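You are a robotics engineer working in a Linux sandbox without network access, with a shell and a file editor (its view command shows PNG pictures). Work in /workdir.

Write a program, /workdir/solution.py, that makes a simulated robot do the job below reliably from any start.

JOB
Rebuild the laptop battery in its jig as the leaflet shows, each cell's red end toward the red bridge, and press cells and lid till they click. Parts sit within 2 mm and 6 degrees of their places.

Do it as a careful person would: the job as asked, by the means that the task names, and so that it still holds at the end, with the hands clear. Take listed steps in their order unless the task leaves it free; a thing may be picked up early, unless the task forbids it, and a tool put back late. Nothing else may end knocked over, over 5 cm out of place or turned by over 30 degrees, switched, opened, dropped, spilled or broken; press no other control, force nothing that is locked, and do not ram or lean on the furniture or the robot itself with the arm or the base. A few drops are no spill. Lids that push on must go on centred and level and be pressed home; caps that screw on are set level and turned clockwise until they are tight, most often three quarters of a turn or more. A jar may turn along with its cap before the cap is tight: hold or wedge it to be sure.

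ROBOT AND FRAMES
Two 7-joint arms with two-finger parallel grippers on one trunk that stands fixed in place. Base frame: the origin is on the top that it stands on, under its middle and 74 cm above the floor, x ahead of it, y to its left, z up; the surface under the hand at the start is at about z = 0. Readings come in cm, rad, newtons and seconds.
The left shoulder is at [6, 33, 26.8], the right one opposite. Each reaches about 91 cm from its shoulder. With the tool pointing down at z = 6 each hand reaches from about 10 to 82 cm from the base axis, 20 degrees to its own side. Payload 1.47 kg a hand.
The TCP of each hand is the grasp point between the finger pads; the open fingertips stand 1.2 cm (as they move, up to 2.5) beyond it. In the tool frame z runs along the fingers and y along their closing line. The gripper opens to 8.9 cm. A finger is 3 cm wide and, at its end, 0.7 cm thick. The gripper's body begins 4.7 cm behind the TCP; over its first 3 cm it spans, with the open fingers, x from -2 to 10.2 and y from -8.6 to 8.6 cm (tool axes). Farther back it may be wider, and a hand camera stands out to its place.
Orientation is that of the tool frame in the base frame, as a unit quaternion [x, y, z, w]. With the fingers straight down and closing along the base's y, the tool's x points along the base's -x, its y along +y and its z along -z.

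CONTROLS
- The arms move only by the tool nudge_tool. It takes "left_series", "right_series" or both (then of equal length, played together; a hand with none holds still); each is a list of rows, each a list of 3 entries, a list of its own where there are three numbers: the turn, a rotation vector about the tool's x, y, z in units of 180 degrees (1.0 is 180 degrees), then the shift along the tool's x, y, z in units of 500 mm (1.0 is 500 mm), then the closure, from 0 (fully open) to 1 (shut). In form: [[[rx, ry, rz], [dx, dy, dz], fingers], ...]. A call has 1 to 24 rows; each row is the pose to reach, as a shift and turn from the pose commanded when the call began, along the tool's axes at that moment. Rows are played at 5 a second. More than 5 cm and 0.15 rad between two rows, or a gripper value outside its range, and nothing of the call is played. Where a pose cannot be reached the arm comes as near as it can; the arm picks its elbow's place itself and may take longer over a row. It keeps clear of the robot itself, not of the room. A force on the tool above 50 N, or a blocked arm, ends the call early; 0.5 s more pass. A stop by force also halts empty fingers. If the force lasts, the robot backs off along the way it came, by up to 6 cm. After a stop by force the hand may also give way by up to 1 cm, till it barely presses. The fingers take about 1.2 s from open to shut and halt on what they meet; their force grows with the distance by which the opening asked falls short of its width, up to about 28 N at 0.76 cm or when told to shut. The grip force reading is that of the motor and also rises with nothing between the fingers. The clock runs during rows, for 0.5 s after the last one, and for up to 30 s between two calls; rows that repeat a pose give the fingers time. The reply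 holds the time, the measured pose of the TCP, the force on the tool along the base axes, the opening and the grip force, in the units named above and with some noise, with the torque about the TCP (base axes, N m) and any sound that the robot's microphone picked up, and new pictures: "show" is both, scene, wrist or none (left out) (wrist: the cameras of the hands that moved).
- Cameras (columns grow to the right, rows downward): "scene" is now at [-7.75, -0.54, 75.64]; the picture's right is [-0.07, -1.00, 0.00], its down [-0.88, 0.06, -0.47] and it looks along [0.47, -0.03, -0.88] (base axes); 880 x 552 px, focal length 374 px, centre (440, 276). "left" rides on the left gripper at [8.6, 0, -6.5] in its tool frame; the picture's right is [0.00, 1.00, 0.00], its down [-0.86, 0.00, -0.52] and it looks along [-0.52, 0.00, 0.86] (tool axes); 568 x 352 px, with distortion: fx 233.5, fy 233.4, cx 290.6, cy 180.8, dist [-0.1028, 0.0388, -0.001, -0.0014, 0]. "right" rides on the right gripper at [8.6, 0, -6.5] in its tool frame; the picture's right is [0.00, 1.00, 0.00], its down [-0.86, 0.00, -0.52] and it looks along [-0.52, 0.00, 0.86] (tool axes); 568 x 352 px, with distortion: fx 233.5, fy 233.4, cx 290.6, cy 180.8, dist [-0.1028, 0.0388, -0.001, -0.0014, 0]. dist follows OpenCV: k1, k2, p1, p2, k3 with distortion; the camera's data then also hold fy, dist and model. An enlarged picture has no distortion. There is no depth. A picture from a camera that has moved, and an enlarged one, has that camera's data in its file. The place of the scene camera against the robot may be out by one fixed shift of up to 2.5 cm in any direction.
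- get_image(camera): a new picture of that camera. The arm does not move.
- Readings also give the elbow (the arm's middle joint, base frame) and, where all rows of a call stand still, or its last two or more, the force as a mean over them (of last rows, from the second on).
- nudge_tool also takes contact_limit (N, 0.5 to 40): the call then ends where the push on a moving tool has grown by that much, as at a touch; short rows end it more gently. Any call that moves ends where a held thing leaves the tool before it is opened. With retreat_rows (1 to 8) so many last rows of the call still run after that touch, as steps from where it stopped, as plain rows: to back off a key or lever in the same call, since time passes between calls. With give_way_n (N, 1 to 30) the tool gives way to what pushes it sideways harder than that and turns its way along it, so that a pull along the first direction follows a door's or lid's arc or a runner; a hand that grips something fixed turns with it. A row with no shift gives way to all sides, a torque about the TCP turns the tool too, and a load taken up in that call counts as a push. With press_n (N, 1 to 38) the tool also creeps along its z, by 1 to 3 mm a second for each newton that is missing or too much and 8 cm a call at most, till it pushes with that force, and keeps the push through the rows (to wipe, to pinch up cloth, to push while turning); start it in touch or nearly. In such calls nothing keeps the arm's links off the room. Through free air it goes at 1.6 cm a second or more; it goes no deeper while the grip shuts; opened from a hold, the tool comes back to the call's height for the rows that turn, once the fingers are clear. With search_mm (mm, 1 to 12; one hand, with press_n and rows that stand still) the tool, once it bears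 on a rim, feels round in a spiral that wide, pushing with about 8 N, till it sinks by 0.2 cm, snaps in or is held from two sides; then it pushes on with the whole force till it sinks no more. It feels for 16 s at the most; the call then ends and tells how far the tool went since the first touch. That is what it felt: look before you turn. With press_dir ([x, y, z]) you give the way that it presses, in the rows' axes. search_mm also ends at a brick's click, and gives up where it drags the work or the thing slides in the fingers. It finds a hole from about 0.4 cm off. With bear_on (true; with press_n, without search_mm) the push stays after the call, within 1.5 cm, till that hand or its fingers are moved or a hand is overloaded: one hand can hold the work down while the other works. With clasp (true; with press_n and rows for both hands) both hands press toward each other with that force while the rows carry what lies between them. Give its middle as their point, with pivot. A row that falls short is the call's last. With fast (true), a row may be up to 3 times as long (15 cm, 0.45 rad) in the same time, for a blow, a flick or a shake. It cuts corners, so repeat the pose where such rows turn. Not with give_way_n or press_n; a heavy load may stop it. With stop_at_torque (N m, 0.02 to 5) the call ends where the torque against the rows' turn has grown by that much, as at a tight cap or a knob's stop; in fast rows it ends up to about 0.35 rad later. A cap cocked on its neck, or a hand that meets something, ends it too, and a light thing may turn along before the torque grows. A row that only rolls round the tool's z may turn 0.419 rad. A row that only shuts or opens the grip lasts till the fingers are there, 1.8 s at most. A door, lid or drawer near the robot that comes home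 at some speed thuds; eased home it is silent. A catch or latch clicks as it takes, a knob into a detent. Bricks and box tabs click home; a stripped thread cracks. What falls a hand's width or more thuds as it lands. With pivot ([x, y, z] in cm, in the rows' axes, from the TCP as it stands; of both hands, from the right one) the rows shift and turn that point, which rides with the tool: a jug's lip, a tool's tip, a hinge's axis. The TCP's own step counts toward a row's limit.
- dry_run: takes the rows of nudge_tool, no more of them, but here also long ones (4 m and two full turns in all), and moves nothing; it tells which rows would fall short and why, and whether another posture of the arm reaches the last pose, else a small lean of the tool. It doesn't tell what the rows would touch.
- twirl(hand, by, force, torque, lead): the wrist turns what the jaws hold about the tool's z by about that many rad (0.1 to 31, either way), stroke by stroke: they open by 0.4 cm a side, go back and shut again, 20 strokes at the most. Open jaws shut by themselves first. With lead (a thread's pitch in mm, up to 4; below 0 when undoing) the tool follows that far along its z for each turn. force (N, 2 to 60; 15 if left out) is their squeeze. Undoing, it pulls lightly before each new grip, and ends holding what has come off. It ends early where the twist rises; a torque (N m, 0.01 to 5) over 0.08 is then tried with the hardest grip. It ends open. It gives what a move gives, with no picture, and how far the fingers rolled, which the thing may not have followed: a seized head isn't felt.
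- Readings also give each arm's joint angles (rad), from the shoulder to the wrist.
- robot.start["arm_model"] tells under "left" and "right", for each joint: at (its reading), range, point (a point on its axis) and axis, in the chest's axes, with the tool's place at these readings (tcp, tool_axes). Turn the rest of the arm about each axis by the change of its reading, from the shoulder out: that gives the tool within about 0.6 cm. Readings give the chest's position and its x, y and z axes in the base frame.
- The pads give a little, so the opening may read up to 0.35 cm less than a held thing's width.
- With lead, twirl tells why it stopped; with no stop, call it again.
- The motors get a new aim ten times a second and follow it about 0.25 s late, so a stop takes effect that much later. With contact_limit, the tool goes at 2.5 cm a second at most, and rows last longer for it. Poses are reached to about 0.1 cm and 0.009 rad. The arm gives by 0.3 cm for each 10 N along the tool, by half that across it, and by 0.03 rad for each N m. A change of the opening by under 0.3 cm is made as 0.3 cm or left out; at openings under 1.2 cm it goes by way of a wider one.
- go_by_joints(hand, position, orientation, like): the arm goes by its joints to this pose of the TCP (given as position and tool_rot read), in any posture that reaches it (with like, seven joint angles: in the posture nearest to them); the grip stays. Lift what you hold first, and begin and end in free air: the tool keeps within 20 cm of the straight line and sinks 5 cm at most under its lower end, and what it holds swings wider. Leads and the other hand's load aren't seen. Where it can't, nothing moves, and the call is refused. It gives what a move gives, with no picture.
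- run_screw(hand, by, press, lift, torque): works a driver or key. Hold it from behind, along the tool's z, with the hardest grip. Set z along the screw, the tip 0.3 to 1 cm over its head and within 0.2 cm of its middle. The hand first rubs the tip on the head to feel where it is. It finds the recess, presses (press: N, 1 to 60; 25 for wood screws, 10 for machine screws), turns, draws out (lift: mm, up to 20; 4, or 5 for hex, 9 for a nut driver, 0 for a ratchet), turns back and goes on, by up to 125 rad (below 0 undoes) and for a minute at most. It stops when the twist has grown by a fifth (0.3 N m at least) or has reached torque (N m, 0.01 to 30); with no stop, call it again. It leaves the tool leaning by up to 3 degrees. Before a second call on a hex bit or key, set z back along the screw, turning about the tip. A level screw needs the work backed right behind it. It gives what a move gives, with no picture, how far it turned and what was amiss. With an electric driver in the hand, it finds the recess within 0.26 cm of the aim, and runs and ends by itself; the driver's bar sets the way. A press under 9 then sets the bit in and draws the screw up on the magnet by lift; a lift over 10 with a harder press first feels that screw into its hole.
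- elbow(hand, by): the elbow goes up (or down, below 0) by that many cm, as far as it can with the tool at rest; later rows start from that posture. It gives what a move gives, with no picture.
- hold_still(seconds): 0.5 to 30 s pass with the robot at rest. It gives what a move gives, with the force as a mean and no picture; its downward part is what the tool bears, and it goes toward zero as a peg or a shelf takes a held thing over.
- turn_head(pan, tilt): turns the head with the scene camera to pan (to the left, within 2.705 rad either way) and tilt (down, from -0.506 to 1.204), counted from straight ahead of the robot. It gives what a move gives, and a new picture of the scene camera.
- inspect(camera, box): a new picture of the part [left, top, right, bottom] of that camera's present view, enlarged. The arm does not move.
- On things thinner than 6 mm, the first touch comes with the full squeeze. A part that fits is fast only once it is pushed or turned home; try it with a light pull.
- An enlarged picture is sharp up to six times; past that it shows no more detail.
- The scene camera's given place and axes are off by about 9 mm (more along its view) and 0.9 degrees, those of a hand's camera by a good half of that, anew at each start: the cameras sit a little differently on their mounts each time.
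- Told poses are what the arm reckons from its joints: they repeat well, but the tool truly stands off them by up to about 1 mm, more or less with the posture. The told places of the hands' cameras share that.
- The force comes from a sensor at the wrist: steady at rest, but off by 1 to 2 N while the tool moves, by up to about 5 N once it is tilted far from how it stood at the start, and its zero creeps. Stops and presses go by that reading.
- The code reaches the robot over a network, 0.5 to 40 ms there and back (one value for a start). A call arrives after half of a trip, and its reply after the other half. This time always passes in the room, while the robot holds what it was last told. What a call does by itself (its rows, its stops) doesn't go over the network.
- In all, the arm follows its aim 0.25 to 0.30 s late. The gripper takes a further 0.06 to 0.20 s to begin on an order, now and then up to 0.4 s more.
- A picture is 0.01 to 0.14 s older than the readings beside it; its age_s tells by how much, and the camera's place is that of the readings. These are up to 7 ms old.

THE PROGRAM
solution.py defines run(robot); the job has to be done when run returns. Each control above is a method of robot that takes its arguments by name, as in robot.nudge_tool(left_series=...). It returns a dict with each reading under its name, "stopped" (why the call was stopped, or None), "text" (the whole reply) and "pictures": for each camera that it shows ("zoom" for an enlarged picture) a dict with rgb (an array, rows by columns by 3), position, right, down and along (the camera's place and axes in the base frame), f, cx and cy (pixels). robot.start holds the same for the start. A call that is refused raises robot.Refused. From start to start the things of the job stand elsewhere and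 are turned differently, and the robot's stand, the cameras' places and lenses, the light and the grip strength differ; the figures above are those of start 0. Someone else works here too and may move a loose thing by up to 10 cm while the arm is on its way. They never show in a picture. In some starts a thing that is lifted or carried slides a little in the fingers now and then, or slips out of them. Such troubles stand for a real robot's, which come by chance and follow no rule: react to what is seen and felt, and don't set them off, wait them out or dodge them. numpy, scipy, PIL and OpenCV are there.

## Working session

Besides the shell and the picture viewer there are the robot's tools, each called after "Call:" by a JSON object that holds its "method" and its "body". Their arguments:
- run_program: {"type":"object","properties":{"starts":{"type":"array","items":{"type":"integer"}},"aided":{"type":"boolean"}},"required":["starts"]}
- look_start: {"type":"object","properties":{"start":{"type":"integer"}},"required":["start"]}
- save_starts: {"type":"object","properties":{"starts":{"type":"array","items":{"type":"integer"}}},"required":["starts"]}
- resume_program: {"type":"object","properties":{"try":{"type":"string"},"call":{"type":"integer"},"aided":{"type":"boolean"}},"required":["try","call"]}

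Start 0 reads:
clock: 0.0
left_position: [38.59, 6.83, 33.55]
left_tool_rot: [0.0, 1.0, 0.0, 0.0]
left_contact_force: [-0.2, -0.1, 0.0]
left_moment: [0.01, -0.03, 0.0]
left_finger_gap: 8.87
left_grip_force: 0.1
left_joint angles: [0.81, -0.209, -0.119, 1.953, -0.024, 1.396, -2.442]
left_elbow: [5.79, 34.1, 56.5]
right_position: [38.92, -24.95, 30.48]
right_tool_rot: [0.0, 1.0, 0.0, 0.0]
right_contact_force: [0.1, 0.1, 0.1]
right_moment: [-0.02, 0.01, 0.0]
right_finger_gap: 8.87
right_grip_force: 0.0
right_joint angles: [1.295, -0.738, -0.759, 2.244, -0.485, 1.491, -2.417]
right_elbow: [4.92, -50.31, 50.99]
chest position: [0.0, -0.01, 26.8]
chest axes: [[1.0, -0.0002, 0.0], [0.0002, 1.0, 0.0], [0.0, 0.0, 1.0]]
head pan, tilt: [-0.065, 1.075]
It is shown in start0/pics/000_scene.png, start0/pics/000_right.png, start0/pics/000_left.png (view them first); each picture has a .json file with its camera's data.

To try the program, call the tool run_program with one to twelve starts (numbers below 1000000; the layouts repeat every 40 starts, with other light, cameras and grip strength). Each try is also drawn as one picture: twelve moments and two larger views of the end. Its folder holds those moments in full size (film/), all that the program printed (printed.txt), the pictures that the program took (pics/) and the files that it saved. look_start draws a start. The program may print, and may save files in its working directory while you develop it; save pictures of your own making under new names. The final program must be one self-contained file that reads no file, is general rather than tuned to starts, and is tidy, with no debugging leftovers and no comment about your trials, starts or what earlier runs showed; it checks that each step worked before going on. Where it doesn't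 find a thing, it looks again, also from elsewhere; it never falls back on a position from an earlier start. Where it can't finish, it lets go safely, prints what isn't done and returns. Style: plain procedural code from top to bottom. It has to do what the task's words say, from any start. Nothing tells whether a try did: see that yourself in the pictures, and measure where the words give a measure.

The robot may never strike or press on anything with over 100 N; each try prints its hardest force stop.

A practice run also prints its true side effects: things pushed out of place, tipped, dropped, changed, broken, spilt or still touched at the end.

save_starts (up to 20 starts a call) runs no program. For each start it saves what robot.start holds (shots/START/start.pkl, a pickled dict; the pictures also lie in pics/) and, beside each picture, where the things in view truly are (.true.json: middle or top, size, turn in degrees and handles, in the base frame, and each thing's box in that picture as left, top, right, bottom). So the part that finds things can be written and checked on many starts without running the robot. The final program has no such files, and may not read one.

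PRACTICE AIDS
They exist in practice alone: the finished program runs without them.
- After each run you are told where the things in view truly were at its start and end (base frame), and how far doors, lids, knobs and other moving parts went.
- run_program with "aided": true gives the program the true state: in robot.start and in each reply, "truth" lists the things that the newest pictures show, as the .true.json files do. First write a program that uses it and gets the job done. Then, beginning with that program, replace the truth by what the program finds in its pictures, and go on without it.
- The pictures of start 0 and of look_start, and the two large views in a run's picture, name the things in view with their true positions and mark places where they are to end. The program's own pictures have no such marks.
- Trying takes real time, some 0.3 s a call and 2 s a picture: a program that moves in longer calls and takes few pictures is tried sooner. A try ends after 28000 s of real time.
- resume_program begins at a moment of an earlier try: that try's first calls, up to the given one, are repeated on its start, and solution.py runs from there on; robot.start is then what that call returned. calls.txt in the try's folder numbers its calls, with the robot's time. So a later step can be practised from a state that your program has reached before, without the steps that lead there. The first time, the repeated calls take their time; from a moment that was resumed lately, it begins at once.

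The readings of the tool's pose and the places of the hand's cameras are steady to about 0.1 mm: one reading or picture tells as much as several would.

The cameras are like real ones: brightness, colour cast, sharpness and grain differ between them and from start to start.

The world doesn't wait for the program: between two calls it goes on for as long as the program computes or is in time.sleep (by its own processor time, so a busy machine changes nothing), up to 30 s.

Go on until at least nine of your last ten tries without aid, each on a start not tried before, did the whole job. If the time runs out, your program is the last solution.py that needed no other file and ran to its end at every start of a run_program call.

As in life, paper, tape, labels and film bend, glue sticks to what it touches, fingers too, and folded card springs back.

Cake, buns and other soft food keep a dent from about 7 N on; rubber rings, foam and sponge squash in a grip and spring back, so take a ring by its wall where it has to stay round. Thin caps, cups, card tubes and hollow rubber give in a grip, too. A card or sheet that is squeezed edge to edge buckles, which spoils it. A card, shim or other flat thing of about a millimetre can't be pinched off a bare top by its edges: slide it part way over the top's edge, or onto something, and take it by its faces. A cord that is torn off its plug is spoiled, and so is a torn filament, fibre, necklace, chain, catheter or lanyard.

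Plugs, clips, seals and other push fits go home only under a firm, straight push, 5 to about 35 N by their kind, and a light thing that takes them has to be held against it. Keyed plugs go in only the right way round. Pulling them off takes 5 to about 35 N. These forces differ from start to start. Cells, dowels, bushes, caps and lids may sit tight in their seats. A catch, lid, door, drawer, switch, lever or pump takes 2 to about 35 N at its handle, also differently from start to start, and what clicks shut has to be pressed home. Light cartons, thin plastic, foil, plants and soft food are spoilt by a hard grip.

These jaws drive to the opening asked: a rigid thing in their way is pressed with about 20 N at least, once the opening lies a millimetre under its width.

```bash
cd /workdir; ls -laR . | head -50; cat start0/pics/*.json
```

```text
.:
total 16
drwxr-xr-x  4 agent agent 4096 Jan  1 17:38 .
drwxr-xr-x 22 root  root  4096 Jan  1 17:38 ..
drwxr-xr-x  2 agent agent 4096 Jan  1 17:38 pics
drwxr-xr-x  3 agent agent 4096 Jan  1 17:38 start0

./pics:
total 8
drwxr-xr-x 2 agent agent 4096 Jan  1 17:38 .
drwxr-xr-x 4 agent agent 4096 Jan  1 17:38 ..

./start0:
total 12
drwxr-xr-x 3 agent agent 4096 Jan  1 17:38 .
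drwxr-xr-x 4 agent agent 4096 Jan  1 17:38 ..
drwxr-xr-x 2 agent agent 4096 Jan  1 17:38 pics

./start0/pics:
total 1256
drwxr-xr-x 2 agent agent   4096 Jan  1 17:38 .
drwxr-xr-x 3 agent agent   4096 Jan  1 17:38 ..
-rw-r--r-- 1 agent agent    270 Jan  1  1970 000_left.json
-rw-r--r-- 1 agent agent 320307 Jan  1  1970 000_left.png
-rw-r--r-- 1 agent agent    272 Jan  1  1970 000_right.json
-rw-r--r-- 1 agent agent 296133 Jan  1  1970 000_right.png
-rw-r--r-- 1 agent agent    192 Jan  1  1970 000_scene.json
-rw-r--r-- 1 agent agent 642322 Jan  1  1970 000_scene.png
{"position": [29.92, 7.01, 39.96], "right": [0.0001, 1.0, 0.0003], "down": [0.8563, -0.0003, 0.5166], "along": [0.5166, 0.0001, -0.8563], "f": 233.5, "cx": 290.6, "cy": 180.8, "fy": 233.4, "dist": [-0.1028, 0.0388, -0.001, -0.0014, 0], "model": "radial", "age_s": 0.053}{"position": [30.3, -24.92, 36.95], "right": [0.0008, 1.0, -0.0002], "down": [0.8557, -0.0006, 0.5174], "along": [0.5174, -0.0006, -0.8557], "f": 233.5, "cx": 290.6, "cy": 180.8, "fy": 233.4, "dist": [-0.1028, 0.0388, -0.001, -0.0014, 0], "model": "radial", "age_s": 0.05}{"position": [-7.75, -0.54, 75.64], "right": [-0.0656, -0.9978, 0.0], "down": [-0.8781, 0.0577, -0.475], "along": [0.474, -0.0312, -0.88], "f": 374.1, "cx": 440.0, "cy": 276.0, "age_s": 0.035}
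```

View /workdir/start0/pics/000_scene.png

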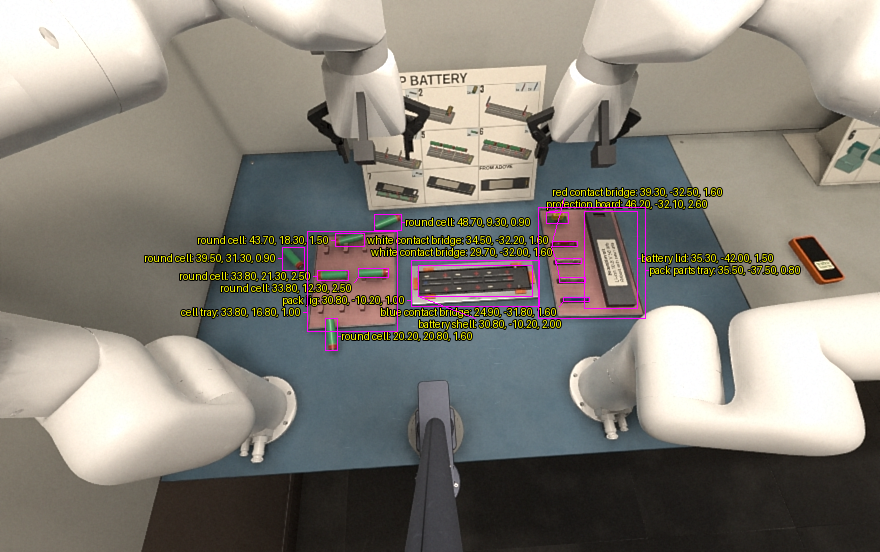

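View /workdir/start0/pics/000_right.png

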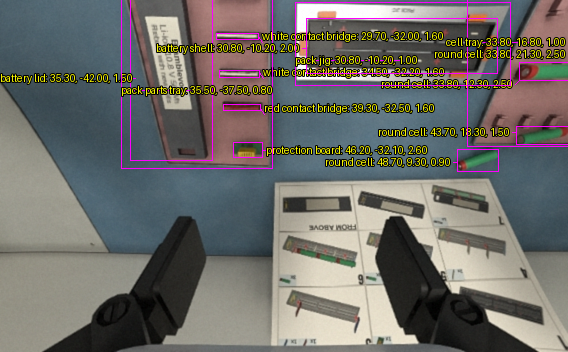

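View /workdir/start0/pics/000_left.png

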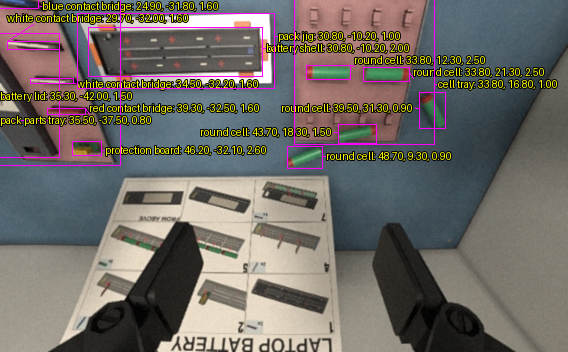

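Call:
{"method": "save_starts", "body": {"starts": [0,1,2,3,4,5,6,7,8,9,10,11,12,13,14,15,16,17,18,19]}}

```text
shots/0: start.pkl, pics/000_scene.true.json, pics/000_right.true.json, pics/000_left.true.json
shots/1: start.pkl, pics/000_scene.true.json, pics/000_right.true.json, pics/000_left.true.json
shots/2: start.pkl, pics/000_scene.true.json, pics/000_right.true.json, pics/000_left.true.json
shots/3: start.pkl, pics/000_scene.true.json, pics/000_right.true.json, pics/000_left.true.json
shots/4: start.pkl, pics/000_scene.true.json, pics/000_right.true.json, pics/000_left.true.json
shots/5: start.pkl, pics/000_scene.true.json, pics/000_right.true.json, pics/000_left.true.json
shots/6: start.pkl, pics/000_scene.true.json, pics/000_right.true.json, pics/000_left.true.json
shots/7: start.pkl, pics/000_scene.true.json, pics/000_right.true.json, pics/000_left.true.json
shots/8: start.pkl, pics/000_scene.true.json, pics/000_right.true.json, pics/000_left.true.json
shots/9: start.pkl, pics/000_scene.true.json, pics/000_right.true.json, pics/000_left.true.json
shots/10: start.pkl, pics/000_scene.true.json, pics/000_right.true.json, pics/000_left.true.json
shots/11: start.pkl, pics/000_scene.true.json, pics/000_right.true.json, pics/000_left.true.json
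shots/12: start.pkl, pics/000_scene.true.json, pics/000_right.true.json, pics/000_left.true.json
shots/13: start.pkl, pics/000_scene.true.json, pics/000_right.true.json, pics/000_left.true.json
shots/14: start.pkl, pics/000_scene.true.json, pics/000_right.true.json, pics/000_left.true.json
shots/15: start.pkl, pics/000_scene.true.json, pics/000_right.true.json, pics/000_left.true.json
shots/16: start.pkl, pics/000_scene.true.json, pics/000_right.true.json, pics/000_left.true.json
shots/17: start.pkl, pics/000_scene.true.json, pics/000_right.true.json, pics/000_left.true.json
shots/18: start.pkl, pics/000_scene.true.json, pics/000_right.true.json, pics/000_left.true.json
shots/19: start.pkl, pics/000_scene.true.json, pics/000_right.true.json, pics/000_left.true.json
```

```bash
cd /workdir; ls -R shots | head -40; nproc; free -g; python3 -c "import cv2,scipy,numpy,sys;print(cv2.__version__,scipy.__version__,numpy.__version__,sys.version)"; pip list 2>/dev/null
```

```text
shots:
0
1
10
11
12
13
14
15
16
17
18
19
2
3
4
5
6
7
8
9

shots/0:
pics
start.pkl

shots/0/pics:
000_left.json
000_left.png
000_left.true.json
000_right.json
000_right.png
000_right.true.json
000_scene.json
000_scene.png
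000_scene.true.json

shots/1:
pics
start.pkl
2
               total        used        free      shared  buff/cache   available
Mem:               3           0           3           0           0           3
Swap:              0           0           0
4.12.0 1.16.1 2.3.5 3.13.15 (main, Aug  5 2026, 12:25:43) [GCC 15.3.0]
```

```bash
cd /workdir; python3 -c "
import json
for c in ['scene','left']:
    d=json.load(open(f'shots/0/pics/000_{c}.true.json'))
    print(c)
    if isinstance(d,list):
        for t in d: print(t)
    else: print(json.dumps(d,indent=0))
import pickle
s=pickle.load(open('shots/0/start.pkl','rb'))
for k,v in s.items():
    if k!='pictures': print(k,repr(v))
print({k:{kk:(vv.shape if hasattr(vv,'shape') else vv) for kk,vv in v.items()} for k,v in s['pictures'].items()})
"
```

```text
scene
{
"time_s": 0.0,
"things": [
{
"name": "protection board",
"centre": [
46.2,
-32.1,
2.6
],
"size": [
2.1,
4.9,
1.9
],
"yaw": -2.0,
"tilt": 0,
"foot_top_z": [
1.6,
3.5
],
"box": [
546,
212,
568,
223
]
},
{
"name": "blue contact bridge",
"centre": [
24.9,
-31.8,
1.6
],
"size": [
0.4,
5.3,
1.8
],
"yaw": -2.0,
"tilt": 0,
"foot_top_z": [
0.7,
2.6
],
"box": [
563,
297,
589,
301
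]
},
{
"name": "white contact bridge",
"centre": [
29.7,
-32.0,
1.6
],
"size": [
0.4,
5.3,
1.8
],
"yaw": -2.0,
"tilt": 0,
"foot_top_z": [
0.7,
2.6
],
"box": [
559,
277,
585,
282
]
},
{
"name": "white contact bridge",
"centre": [
34.5,
-32.2,
1.6
],
"size": [
0.4,
5.3,
1.8
],
"yaw": -2.0,
"tilt": 0,
"foot_top_z": [
0.7,
2.6
],
"box": [
555,
258,
581,
263
]
},
{
"name": "red contact bridge",
"centre": [
39.3,
-32.5,
1.6
],
"size": [
0.4,
5.3,
1.8
],
"yaw": -2.0,
"tilt": 0,
"foot_top_z": [
0.7,
2.6
],
"box": [
552,
241,
577,
246
]
},
{
"name": "round cell",
"centre": [
39.5,
31.3,
0.9
],
"size": [
6.5,
1.8,
1.8
],
"yaw": -139.0,
"tilt": 68,
"foot_top_z": [
-0.3,
2.1
],
"box": [
282,
247,
304,
270
]
},
{
"name": "round cell",
"centre": [
20.2,
20.8,
1.6
],
"size": [
6.5,
1.8,
1.8
],
"yaw": -173.0,
"tilt": 18,
"foot_top_z": [
-0.2,
3.3
],
"box": [
325,
318,
337,
350
]
},
{
"name": "round cell",
"centre": [
33.8,
21.3,
2.5
],
"size": [
6.5,
1.8,
1.8
],
"yaw": 90.0,
"tilt": 3,
"foot_top_z": [
1.6,
3.5
],
"box": [
317,
270,
348,
280
]
},
{
"name": "round cell",
"centre": [
33.8,
12.3,
2.5
],
"size": [
6.5,
1.8,
1.8
],
"yaw": -90.0,
"tilt": 3,
"foot_top_z": [
1.6,
3.5
],
"box": [
358,
268,
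388,
277
]
},
{
"name": "round cell",
"centre": [
48.7,
9.3,
0.9
],
"size": [
6.5,
1.8,
1.8
],
"yaw": -66.0,
"tilt": 0,
"foot_top_z": [
0.0,
1.8
],
"box": [
374,
214,
401,
230
]
},
{
"name": "round cell",
"centre": [
43.7,
18.3,
1.5
],
"size": [
6.5,
1.8,
1.8
],
"yaw": 103.0,
"tilt": 34,
"foot_top_z": [
0.2,
2.8
],
"box": [
335,
233,
364,
246
]
},
{
"name": "battery lid",
"centre": [
35.3,
-42.0,
1.5
],
"size": [
25.0,
6.0,
1.7
],
"yaw": -2.0,
"tilt": 0,
"foot_top_z": [
0.6,
2.3
],
"box": [
584,
211,
637,
308
]
},
{
"name": "pack parts tray",
"centre": [
35.5,
-37.5,
0.8
],
"size": [
19.0,
29.0,
1.6
],
"yaw": -92.0,
"tilt": 0,
"foot_top_z": [
0.0,
1.6
],
"box": [
538,
207,
645,
318
]
},
{
"name": "battery shell",
"centre": [
30.8,
-10.2,
2.0
],
"size": [
25.0,
6.0,
1.2
],
"yaw": -90.0,
"tilt": 0,
"foot_top_z": [
1.4,
2.6
],
"box": [
418,
265,
532,
296
]
},
{
"name": "pack jig",
"centre": [
30.8,
-10.2,
1.0
],
"size": [
28.0,
9.6,
1.9
],
"yaw": -90.0,
"tilt": 0,
"foot_top_z": [
0.0,
1.9
],
"box": [
411,
260,
539,
306
]
},
{
"name": "cell tray",
"centre": [
33.8,
16.8,
1.0
],
"size": [
19.0,
24.0,
2.0
],
"yaw": -90.0,
"tilt": 0,
"foot_top_z": [
0.0,
2.0
],
"box": [
307,
231,
397,
331
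]
}
]
}
left
{
"time_s": 0.0,
"things": [
{
"name": "protection board",
"centre": [
46.2,
-32.1,
2.6
],
"size": [
2.1,
4.9,
1.9
],
"yaw": -2.0,
"tilt": 0,
"foot_top_z": [
1.6,
3.5
],
"box": [
72,
141,
101,
155
]
},
{
"name": "blue contact bridge",
"centre": [
24.9,
-31.8,
1.6
],
"size": [
0.4,
5.3,
1.8
],
"yaw": -2.0,
"tilt": 0,
"foot_top_z": [
0.7,
2.6
],
"box": [
-20,
-6,
38,
8
]
},
{
"name": "white contact bridge",
"centre": [
29.7,
-32.0,
1.6
],
"size": [
0.4,
5.3,
1.8
],
"yaw": -2.0,
"tilt": 0,
"foot_top_z": [
0.7,
2.6
],
"box": [
7,
41,
59,
49
]
},
{
"name": "white contact bridge",
"centre": [
34.5,
-32.2,
1.6
],
"size": [
0.4,
5.3,
1.8
],
"yaw": -2.0,
"tilt": 0,
"foot_top_z": [
0.7,
2.6
],
"box": [
30,
78,
73,
83
]
},
{
"name": "red contact bridge",
"centre": [
39.3,
-32.5,
1.6
],
"size": [
0.4,
5.3,
1.8
],
"yaw": -2.0,
"tilt": 0,
"foot_top_z": [
0.7,
2.6
],
"box": [
47,
108,
85,
114
]
},
{
"name": "round cell",
"centre": [
39.5,
31.3,
0.9
],
"size": [
6.5,
1.8,
1.8
],
"yaw": -139.0,
"tilt": 68,
"foot_top_z": [
-0.3,
2.1
],
"box": [
419,
92,
445,
128
]
},
{
"name": "round cell",
"centre": [
20.2,
20.8,
1.6
],
"size": [
6.5,
1.8,
1.8
],
"yaw": -173.0,
"tilt": 18,
"foot_top_z": [
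-0.2,
3.3
]
},
{
"name": "round cell",
"centre": [
33.8,
21.3,
2.5
],
"size": [
6.5,
1.8,
1.8
],
"yaw": 90.0,
"tilt": 3,
"foot_top_z": [
1.6,
3.5
],
"box": [
363,
67,
409,
81
]
},
{
"name": "round cell",
"centre": [
33.8,
12.3,
2.5
],
"size": [
6.5,
1.8,
1.8
],
"yaw": -90.0,
"tilt": 3,
"foot_top_z": [
1.6,
3.5
],
"box": [
306,
65,
350,
79
]
},
{
"name": "round cell",
"centre": [
48.7,
9.3,
0.9
],
"size": [
6.5,
1.8,
1.8
],
"yaw": -66.0,
"tilt": 0,
"foot_top_z": [
0.0,
1.8
],
"box": [
287,
146,
322,
168
]
},
{
"name": "round cell",
"centre": [
43.7,
18.3,
1.5
],
"size": [
6.5,
1.8,
1.8
],
"yaw": 103.0,
"tilt": 34,
"foot_top_z": [
0.2,
2.8
],
"box": [
338,
124,
376,
143
]
},
{
"name": "battery lid",
"centre": [
35.3,
-42.0,
1.5
],
"size": [
25.0,
6.0,
1.7
],
"yaw": -2.0,
"tilt": 0,
"foot_top_z": [
0.6,
2.3
],
"box": [
-15,
33,
59,
157
]
},
{
"name": "pack parts tray",
"centre": [
35.5,
-37.5,
0.8
],
"size": [
19.0,
29.0,
1.6
],
"yaw": -92.0,
"tilt": 0,
"foot_top_z": [
0.0,
1.6
],
"box": [
-22,
-12,
120,
165
]
},
{
"name": "battery shell",
"centre": [
30.8,
-10.2,
2.0
],
"size": [
25.0,
6.0,
1.2
],
"yaw": -90.0,
"tilt": 0,
"foot_top_z": [
1.4,
2.6
],
"box": [
88,
27,
262,
76
]
},
{
"name": "pack jig",
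"centre": [
30.8,
-10.2,
1.0
],
"size": [
28.0,
9.6,
1.9
],
"yaw": -90.0,
"tilt": 0,
"foot_top_z": [
0.0,
1.9
],
"box": [
77,
13,
274,
88
]
},
{
"name": "cell tray",
"centre": [
33.8,
16.8,
1.0
],
"size": [
19.0,
24.0,
2.0
],
"yaw": -90.0,
"tilt": 0,
"foot_top_z": [
0.0,
2.0
],
"box": [
294,
-4,
434,
144
]
}
]
}
stopped None
text 'clock: 0.0\nleft_position: [38.59, 6.83, 33.55]\nleft_tool_rot: [0.0, 1.0, 0.0, 0.0]\nleft_contact_force: [-0.2, -0.1, 0.0]\nleft_moment: [0.01, -0.03, 0.0]\nleft_finger_gap: 8.87\nleft_grip_force: 0.1\nleft_joint angles: [0.81, -0.209, -0.119, 1.953, -0.024, 1.396, -2.442]\nleft_elbow: [5.79, 34.1, 56.5]\nright_position: [38.92, -24.95, 30.48]\nright_tool_rot: [0.0, 1.0, 0.0, 0.0]\nright_contact_force: [0.1, 0.1, 0.1]\nright_moment: [-0.02, 0.01, 0.0]\nright_finger_gap: 8.87\nright_grip_force: 0.0\nright_joint angles: [1.295, -0.738, -0.759, 2.244, -0.485, 1.491, -2.417]\nright_elbow: [4.92, -50.31, 50.99]\nchest position: [0.0, -0.01, 26.8]\nchest axes: [[1.0, -0.0002, 0.0], [0.0002, 1.0, 0.0], [0.0, 0.0, 1.0]]\nhead pan, tilt: [-0.065, 1.075]'
clock 0.0
left_position [38.59, 6.83, 33.55]
left_tool_rot [0.0, 1.0, 0.0, 0.0]
left_contact_force [-0.2, -0.1, 0.0]
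left_moment [0.01, -0.03, 0.0]
left_finger_gap 8.87
left_grip_force 0.1
left_joint angles [0.81, -0.209, -0.119, 1.953, -0.024, 1.396, -2.442]
left_elbow [5.79, 34.1, 56.5]
right_position [38.92, -24.95, 30.48]
right_tool_rot [0.0, 1.0, 0.0, 0.0]
right_contact_force [0.1, 0.1, 0.1]
right_moment [-0.02, 0.01, 0.0]
right_finger_gap 8.87
right_grip_force 0.0
right_joint angles [1.295, -0.738, -0.759, 2.244, -0.485, 1.491, -2.417]
right_elbow [4.92, -50.31, 50.99]
chest position [0.0, -0.01, 26.8]
chest axes [[1.0, -0.0002, 0.0], [0.0002, 1.0, 0.0], [0.0, 0.0, 1.0]]
head pan, tilt [-0.065, 1.075]
arm_model {'left': {'at': [0.81053, -0.20892, -0.11886, 1.95267, -0.02496, 1.39644, -2.44241], 'range': [[-3.05433, 3.05433], [-2.02458, 2.05949], [-3.05433, 3.05433], [-0.05236, 3.15905], [-3.05433, 3.05433], [-1.65806, 3.10669], [-3.05433, 3.05433]], 'point': [[6.0, 33.0, 0.0], [6.0, 33.0, 0.0], [1.81, 37.4, 28.67], [5.78, 34.14, 29.75], [32.76, 11.73, 31.44], [32.76, 11.73, 31.44], [38.58, 6.84, 21.74]], 'axis': [[0.0, 0.0, -1.0], [0.7247, 0.6891, 0.0], [0.1429, -0.1503, -0.9783], [0.6396, 0.7683, -0.0246], [-0.7542, 0.6334, 0.1735], [0.6431, 0.7658, -0.0001], [0.0001, 0.0, 1.0]], 'slides': [False, False, False, False, False, False, False], 'tcp': [38.58, 6.84, 6.76], 'tool_axes': [[-1.0, -0.0007, 0.0001], [-0.0007, 1.0, 0.0], [-0.0001, 0.0, -1.0]]}, 'right': {'at': [1.29556, -0.73862, -0.75939, 2.2438, -0.4845, 1.49138, -2.41641], 'range': [[-3.05433, 3.05433], [-2.02458, 2.05949], [-3.05433, 3.05433], [-0.05236, 3.15905], [-3.05433, 3.05433], [-1.65806, 3.10669], [-3.05433, 3.05433]], 'point': [[6.0, -33.0, 0.0], [6.0, -33.0, 0.0], [0.64, -51.98, 21.67], [4.88, -50.26, 24.23], [33.23, -29.95, 28.36], [33.23, -29.95, 28.36], [38.93, -24.92, 18.67]], 'axis': [[0.0, 0.0, 1.0], [-0.9624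, 0.2717, 0.0], [-0.183, -0.6479, 0.7394], [-0.5596, 0.687, 0.4636], [0.7462, 0.6611, -0.079], [-0.6632, 0.7485, -0.0009], [0.0009, -0.0004, -1.0]], 'slides': [False, False, False, False, False, False, False], 'tcp': [38.94, -24.92, 3.69], 'tool_axes': [[-1.0, 0.0, -0.0009], [0.0, 1.0, -0.0004], [0.0009, -0.0004, -1.0]]}}
{'scene': {'position': (3,), 'right': (3,), 'down': (3,), 'along': (3,), 'f': 374.1, 'cx': 440.0, 'cy': 276.0, 'age_s': 0.035, 'rgb': (552, 880, 3)}, 'right': {'position': (3,), 'right': (3,), 'down': (3,), 'along': (3,), 'f': 233.5, 'cx': 290.6, 'cy': 180.8, 'fy': 233.4, 'dist': (5,), 'model': 'radial', 'age_s': 0.05, 'rgb': (352, 568, 3)}, 'left': {'position': (3,), 'right': (3,), 'down': (3,), 'along': (3,), 'f': 233.5, 'cx': 290.6, 'cy': 180.8, 'fy': 233.4, 'dist': (5,), 'model': 'radial', 'age_s': 0.053, 'rgb': (352, 568, 3)}}
```

Call:
{"method": "save_starts", "body": {"starts": [20,21,22,23,24,25,26,27,28,29,30,31,32,33,34,35,36,37,38,39]}}

```text
shots/20: start.pkl, pics/000_scene.true.json, pics/000_right.true.json, pics/000_left.true.json
shots/21: start.pkl, pics/000_scene.true.json, pics/000_right.true.json, pics/000_left.true.json
shots/22: start.pkl, pics/000_scene.true.json, pics/000_right.true.json, pics/000_left.true.json
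shots/23: start.pkl, pics/000_scene.true.json, pics/000_right.true.json, pics/000_left.true.json
shots/24: start.pkl, pics/000_scene.true.json, pics/000_right.true.json, pics/000_left.true.json
shots/25: start.pkl, pics/000_scene.true.json, pics/000_right.true.json, pics/000_left.true.json
shots/26: start.pkl, pics/000_scene.true.json, pics/000_right.true.json, pics/000_left.true.json
shots/27: start.pkl, pics/000_scene.true.json, pics/000_right.true.json, pics/000_left.true.json
shots/28: start.pkl, pics/000_scene.true.json, pics/000_right.true.json, pics/000_left.true.json
shots/29: start.pkl, pics/000_scene.true.json, pics/000_right.true.json, pics/000_left.true.json
shots/30: start.pkl, pics/000_scene.true.json, pics/000_right.true.json, pics/000_left.true.json
shots/31: start.pkl, pics/000_scene.true.json, pics/000_right.true.json, pics/000_left.true.json
shots/32: start.pkl, pics/000_scene.true.json, pics/000_right.true.json, pics/000_left.true.json
shots/33: start.pkl, pics/000_scene.true.json, pics/000_right.true.json, pics/000_left.true.json
shots/34: start.pkl, pics/000_scene.true.json, pics/000_right.true.json, pics/000_left.true.json
shots/35: start.pkl, pics/000_scene.true.json, pics/000_right.true.json, pics/000_left.true.json
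shots/36: start.pkl, pics/000_scene.true.json, pics/000_right.true.json, pics/000_left.true.json
shots/37: start.pkl, pics/000_scene.true.json, pics/000_right.true.json, pics/000_left.true.json
shots/38: start.pkl, pics/000_scene.true.json, pics/000_right.true.json, pics/000_left.true.json
shots/39: start.pkl, pics/000_scene.true.json, pics/000_right.true.json, pics/000_left.true.json
```

```bash
cd /workdir; mkdir -p dev view; cat > dev/mont.py <<'E'
import sys,pickle,numpy as np,cv2
def mont(ims,cols,labels=None):
    h=max(i.shape[0] for i in ims); w=max(i.shape[1] for i in ims)
    rows=(len(ims)+cols-1)//cols
    M=np.zeros((rows*h,cols*w,3),np.uint8)
    for k,i in enumerate(ims):
        if i.ndim==2: i=cv2.cvtColor(i,cv2.COLOR_GRAY2RGB)
        i=i.copy()
        if labels: cv2.putText(i,str(labels[k]),(3,14),cv2.FONT_HERSHEY_SIMPLEX,0.5,(255,255,0),1,cv2.LINE_AA)
        M[k//cols*h:k//cols*h+i.shape[0],k%cols*w:k%cols*w+i.shape[1]]=i
    return M
def save(p,rgb): cv2.imwrite(p,cv2.cvtColor(np.ascontiguousarray(rgb),cv2.COLOR_RGB2BGR) if rgb.ndim==3 else rgb)
E
python3 -c "
import sys;sys.path.insert(0,'dev')
from mont import *
for b in range(0,40,20):
    ims=[pickle.load(open(f'shots/{s}/start.pkl','rb'))['pictures']['scene']['rgb'][40:400,200:700] for s in range(b,b+20)]
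    save(f'view/scenes{b}.png',mont(ims,4,list(range(b,b+20))))
"
python3 -c "
import json
for s in range(40):
    d=json.load(open(f'shots/{s}/pics/000_scene.true.json'))['things']
    print(s,' | '.join(f\"{t['name'].split()[0][:5]+t['name'].split()[-1][:3]} {t['centre']} {t['yaw']}\" for t in d if t['name'] in('battery shell','pack parts tray','cell tray','battery lid','protection board')), len(d))
"
```

```text
0 proteboa [46.2, -32.1, 2.6] -2.0 | battelid [35.3, -42.0, 1.5] -2.0 | packtra [35.5, -37.5, 0.8] -92.0 | batteshe [30.8, -10.2, 2.0] -90.0 | celltra [33.8, 16.8, 1.0] -90.0 16
1 proteboa [42.2, -21.3, 2.6] 1.0 | battelid [31.9, -31.8, 1.5] 1.0 | packtra [31.8, -27.3, 0.8] -89.0 | celltra [28.8, 26.8, 1.0] -90.0 | batteshe [25.8, -0.2, 2.0] -90.0 16
2 proteboa [50.0, -27.1, 1.9] 70.0 | battelid [35.8, -36.7, 1.5] 0.0 | batteshe [30.8, -5.2, 2.0] -90.0 | packtra [35.8, -32.2, 0.8] -90.0 | celltra [33.8, 21.8, 1.0] -90.0 16
3 proteboa [43.3, -22.2, 2.1] -58.0 | battelid [35.3, -32.0, 1.5] -2.0 | celltra [33.8, 26.8, 1.0] -90.0 | packtra [35.5, -27.5, 0.8] -92.0 | batteshe [30.8, -0.2, 2.0] -90.0 16
4 proteboa [46.9, -26.0, 2.6] 0.0 | battelid [36.4, -36.4, 1.5] 0.0 | packtra [36.4, -31.9, 0.8] -90.0 | batteshe [30.8, -5.2, 2.0] -90.0 | celltra [33.8, 21.8, 1.0] -90.0 16
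5 proteboa [45.1, -19.4, 1.6] 8.0 | battelid [37.1, -28.2, 1.5] 175.0 | batteshe [30.8, -0.2, 2.0] -90.0 | packtra [36.7, -25.3, 0.8] -90.0 16
6 proteboa [43.8, -26.2, 2.2] 70.0 | battelid [35.8, -36.7, 1.5] 0.0 | celltra [33.8, 21.8, 1.0] -90.0 | packtra [35.8, -32.2, 0.8] -90.0 | batteshe [30.8, -5.2, 2.0] -90.0 16
7 proteboa [49.1, -28.6, 2.2] 96.0 | battelid [35.9, -36.3, 1.5] -2.0 | packtra [36.0, -31.8, 0.8] -92.0 | celltra [33.8, 21.8, 1.0] -90.0 | batteshe [30.8, -5.2, 2.0] -90.0 16
8 proteboa [44.6, -23.9, 2.2] 167.0 | battelid [35.8, -36.7, 1.5] 0.0 | celltra [33.8, 21.8, 1.0] -90.0 | packtra [35.8, -32.2, 0.8] -90.0 | batteshe [30.8, -5.2, 2.0] -90.0 16
9 proteboa [39.1, -23.3, 1.6] 132.0 | battelid [31.6, -30.8, 1.5] 0.0 | batteshe [25.8, -0.2, 2.0] -90.0 | packtra [31.6, -26.3, 0.8] -90.0 16
10 proteboa [43.9, -30.3, 2.2] 100.0 | battelid [36.0, -40.1, 1.5] 1.0 | celltra [33.4, 16.8, 1.0] -89.0 | batteshe [30.8, -10.2, 2.0] -90.0 16
11 proteboa [47.6, -19.1, 1.8] 104.0 | battelid [35.8, -26.7, 1.5] 0.0 | celltra [33.8, 31.8, 1.0] -90.0 | packtra [35.8, -22.2, 0.8] -90.0 | batteshe [30.8, 4.8, 2.0] -90.0 16
12 proteboa [43.9, -24.5, 1.8] 176.0 | battelid [35.8, -36.7, 1.5] 0.0 | celltra [34.4, 22.6, 1.0] -89.0 | packtra [35.8, -32.2, 0.8] -90.0 | batteshe [30.8, -5.2, 2.0] -90.0 16
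13 proteboa [40.9, -34.4, 2.2] -179.0 | battelid [30.8, -41.7, 1.5] 0.0 | packtra [30.8, -37.2, 0.8] -90.0 | celltra [28.8, 16.8, 1.0] -90.0 | batteshe [25.8, -10.2, 2.0] -90.0 16
14 proteboa [47.0, -25.5, 2.6] -1.0 | battelid [36.2, -35.6, 1.5] -1.0 | batteshe [30.8, -5.2, 2.0] -90.0 | packtra [36.3, -31.1, 0.8] -91.0 | celltra [33.6, 20.4, 1.0] -89.0 16
15 proteboa [48.9, -27.7, 1.8] -157.0 | battelid [35.8, -36.7, 1.5] 0.0 | celltra [33.5, 20.2, 1.0] -90.0 | packtra [35.8, -32.2, 0.8] -90.0 | batteshe [30.8, -5.2, 2.0] -90.0 16
16 proteboa [48.2, -35.1, 1.8] 96.0 | battelid [36.3, -41.1, 1.5] -1.0 | celltra [33.8, 16.8, 1.0] -90.0 | packtra [36.3, -36.6, 0.8] -91.0 | batteshe [30.8, -10.2, 2.0] -90.0 16
17 proteboa [43.9, -33.5, 2.2] 43.0 | battelid [30.8, -41.7, 1.5] 0.0 | packtra [30.8, -37.2, 0.8] -90.0 | celltra [28.8, 16.8, 1.0] -90.0 | batteshe [25.8, -10.2, 2.0] -90.0 16
18 proteboa [44.3, -26.9, 1.6] -3.0 | battelid [35.8, -36.7, 1.5] 0.0 | celltra [33.8, 21.8, 1.0] -90.0 | packtra [35.8, -32.2, 0.8] -90.0 | batteshe [30.8, -5.2, 2.0] -90.0 16
19 proteboa [41.2, -25.0, 2.6] 4.0 | battelid [31.3, -35.9, 1.5] 4.0 | packtra [31.0, -31.4, 0.8] -86.0 | celltra [28.7, 21.6, 1.0] -89.0 | batteshe [25.8, -5.2, 2.0] -90.0 16
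20 proteboa [45.0, -20.0, 2.3] -17.0 | battelid [36.3, -30.9, 1.5] 2.0 | packtra [36.1, -26.4, 0.8] -88.0 | batteshe [30.8, -0.2, 2.0] -90.0 16
21 proteboa [41.8, -27.5, 2.6] -66.0 | battelid [30.8, -36.7, 1.5] 0.0 | packtra [30.8, -32.2, 0.8] -90.0 | celltra [28.6, 22.5, 1.0] -92.0 | batteshe [25.8, -5.2, 2.0] -90.0 16
22 proteboa [42.3, -31.0, 2.6] -2.0 | battelid [31.5, -40.9, 1.5] -2.0 | packtra [31.7, -36.4, 0.8] -92.0 | celltra [28.8, 16.8, 1.0] -90.0 | batteshe [25.8, -10.2, 2.0] -90.0 16
23 proteboa [48.8, -26.1, 1.8] -23.0 | battelid [35.8, -36.7, 1.5] 0.0 | packtra [35.8, -32.2, 0.8] -90.0 | celltra [33.8, 21.8, 1.0] -90.0 | batteshe [30.8, -5.2, 2.0] -90.0 16
24 proteboa [43.2, -35.0, 1.8] 130.0 | battelid [30.8, -41.7, 1.5] 0.0 | packtra [30.8, -37.2, 0.8] -90.0 | celltra [29.0, 16.7, 1.0] -96.0 | batteshe [25.8, -10.2, 2.0] -90.0 16
25 proteboa [45.7, -30.0, 2.1] -29.0 | battelid [35.8, -36.7, 1.5] 0.0 | packtra [35.8, -32.2, 0.8] -90.0 | celltra [33.8, 21.8, 1.0] -90.0 | batteshe [30.8, -5.2, 2.0] -90.0 16
26 proteboa [44.9, -35.2, 1.6] 94.0 | battelid [35.5, -42.1, 1.5] -1.0 | batteshe [30.8, -10.2, 2.0] -90.0 | packtra [35.6, -37.6, 0.8] -91.0 16
27 proteboa [43.5, -33.9, 1.6] 9.0 | battelid [35.8, -41.7, 1.5] 0.0 | celltra [33.6, 18.8, 1.0] -84.0 | batteshe [30.8, -10.2, 2.0] -90.0 | packtra [35.8, -37.2, 0.8] -90.0 16
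28 proteboa [43.5, -22.7, 1.8] -28.0 | battelid [30.8, -31.7, 1.5] 0.0 | packtra [30.8, -27.2, 0.8] -90.0 | batteshe [25.8, -0.2, 2.0] -90.0 16
29 proteboa [46.2, -28.7, 2.3] 41.0 | battelid [35.1, -35.9, 1.5] -4.0 | celltra [33.8, 21.8, 1.0] -90.0 | packtra [35.4, -31.4, 0.8] -94.0 | batteshe [30.8, -5.2, 2.0] -90.0 16
30 proteboa [44.5, -14.1, 2.1] -45.0 | battelid [36.7, -24.9, 1.5] 1.0 | packtra [36.6, -20.4, 0.8] -89.0 | batteshe [30.8, 4.8, 2.0] -90.0 | celltra [33.8, 31.8, 1.0] -90.0 16
31 proteboa [46.5, -27.3, 2.6] -5.0 | battelid [35.1, -36.5, 1.5] -5.0 | packtra [35.5, -32.1, 0.8] -95.0 | batteshe [30.8, -5.2, 2.0] -90.0 | celltra [33.7, 21.1, 1.0] -86.0 16
32 proteboa [45.8, -20.2, 1.6] 79.0 | battelid [35.8, -26.7, 1.5] 0.0 | celltra [33.8, 31.8, 1.0] -90.0 | batteshe [30.8, 4.8, 2.0] -90.0 | packtra [35.8, -22.2, 0.8] -90.0 16
33 proteboa [43.6, -28.5, 2.1] 90.0 | battelid [35.8, -36.7, 1.5] 0.0 | celltra [33.8, 21.8, 1.0] -90.0 | packtra [35.8, -32.2, 0.8] -90.0 | batteshe [30.8, -5.2, 2.0] -90.0 16
34 proteboa [46.9, -24.6, 2.6] 1.0 | battelid [36.4, -35.0, 1.5] 1.0 | packtra [36.4, -30.5, 0.8] -89.0 | celltra [33.8, 21.8, 1.0] -90.0 | batteshe [30.8, -5.2, 2.0] -90.0 16
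35 proteboa [48.6, -19.3, 2.2] 44.0 | battelid [35.2, -30.5, 1.5] -3.0 | packtra [35.4, -26.0, 0.8] -93.0 | batteshe [30.8, -0.2, 2.0] -90.0 16
36 proteboa [47.1, -26.5, 2.6] 0.0 | battelid [36.6, -36.9, 1.5] 0.0 | celltra [33.5, 21.4, 1.0] -93.0 | batteshe [30.8, -5.2, 2.0] -90.0 16
37 proteboa [44.6, -32.0, 2.3] -33.0 | battelid [35.8, -41.7, 1.5] 0.0 | packtra [35.8, -37.2, 0.8] -90.0 | batteshe [30.8, -10.2, 2.0] -90.0 | celltra [33.8, 16.8, 1.0] -90.0 16
38 proteboa [48.6, -22.7, 2.0] -81.0 | battelid [35.8, -36.7, 1.5] 0.0 | packtra [35.8, -32.2, 0.8] -90.0 | celltra [33.8, 21.8, 1.0] -90.0 | batteshe [30.8, -5.2, 2.0] -90.0 16
39 proteboa [46.3, -26.4, 2.6] 0.0 | battelid [35.8, -36.7, 1.5] 0.0 | packtra [35.8, -32.2, 0.8] -90.0 | celltra [33.8, 21.8, 1.0] -90.0 | batteshe [30.8, -5.2, 2.0] -90.0 16
```

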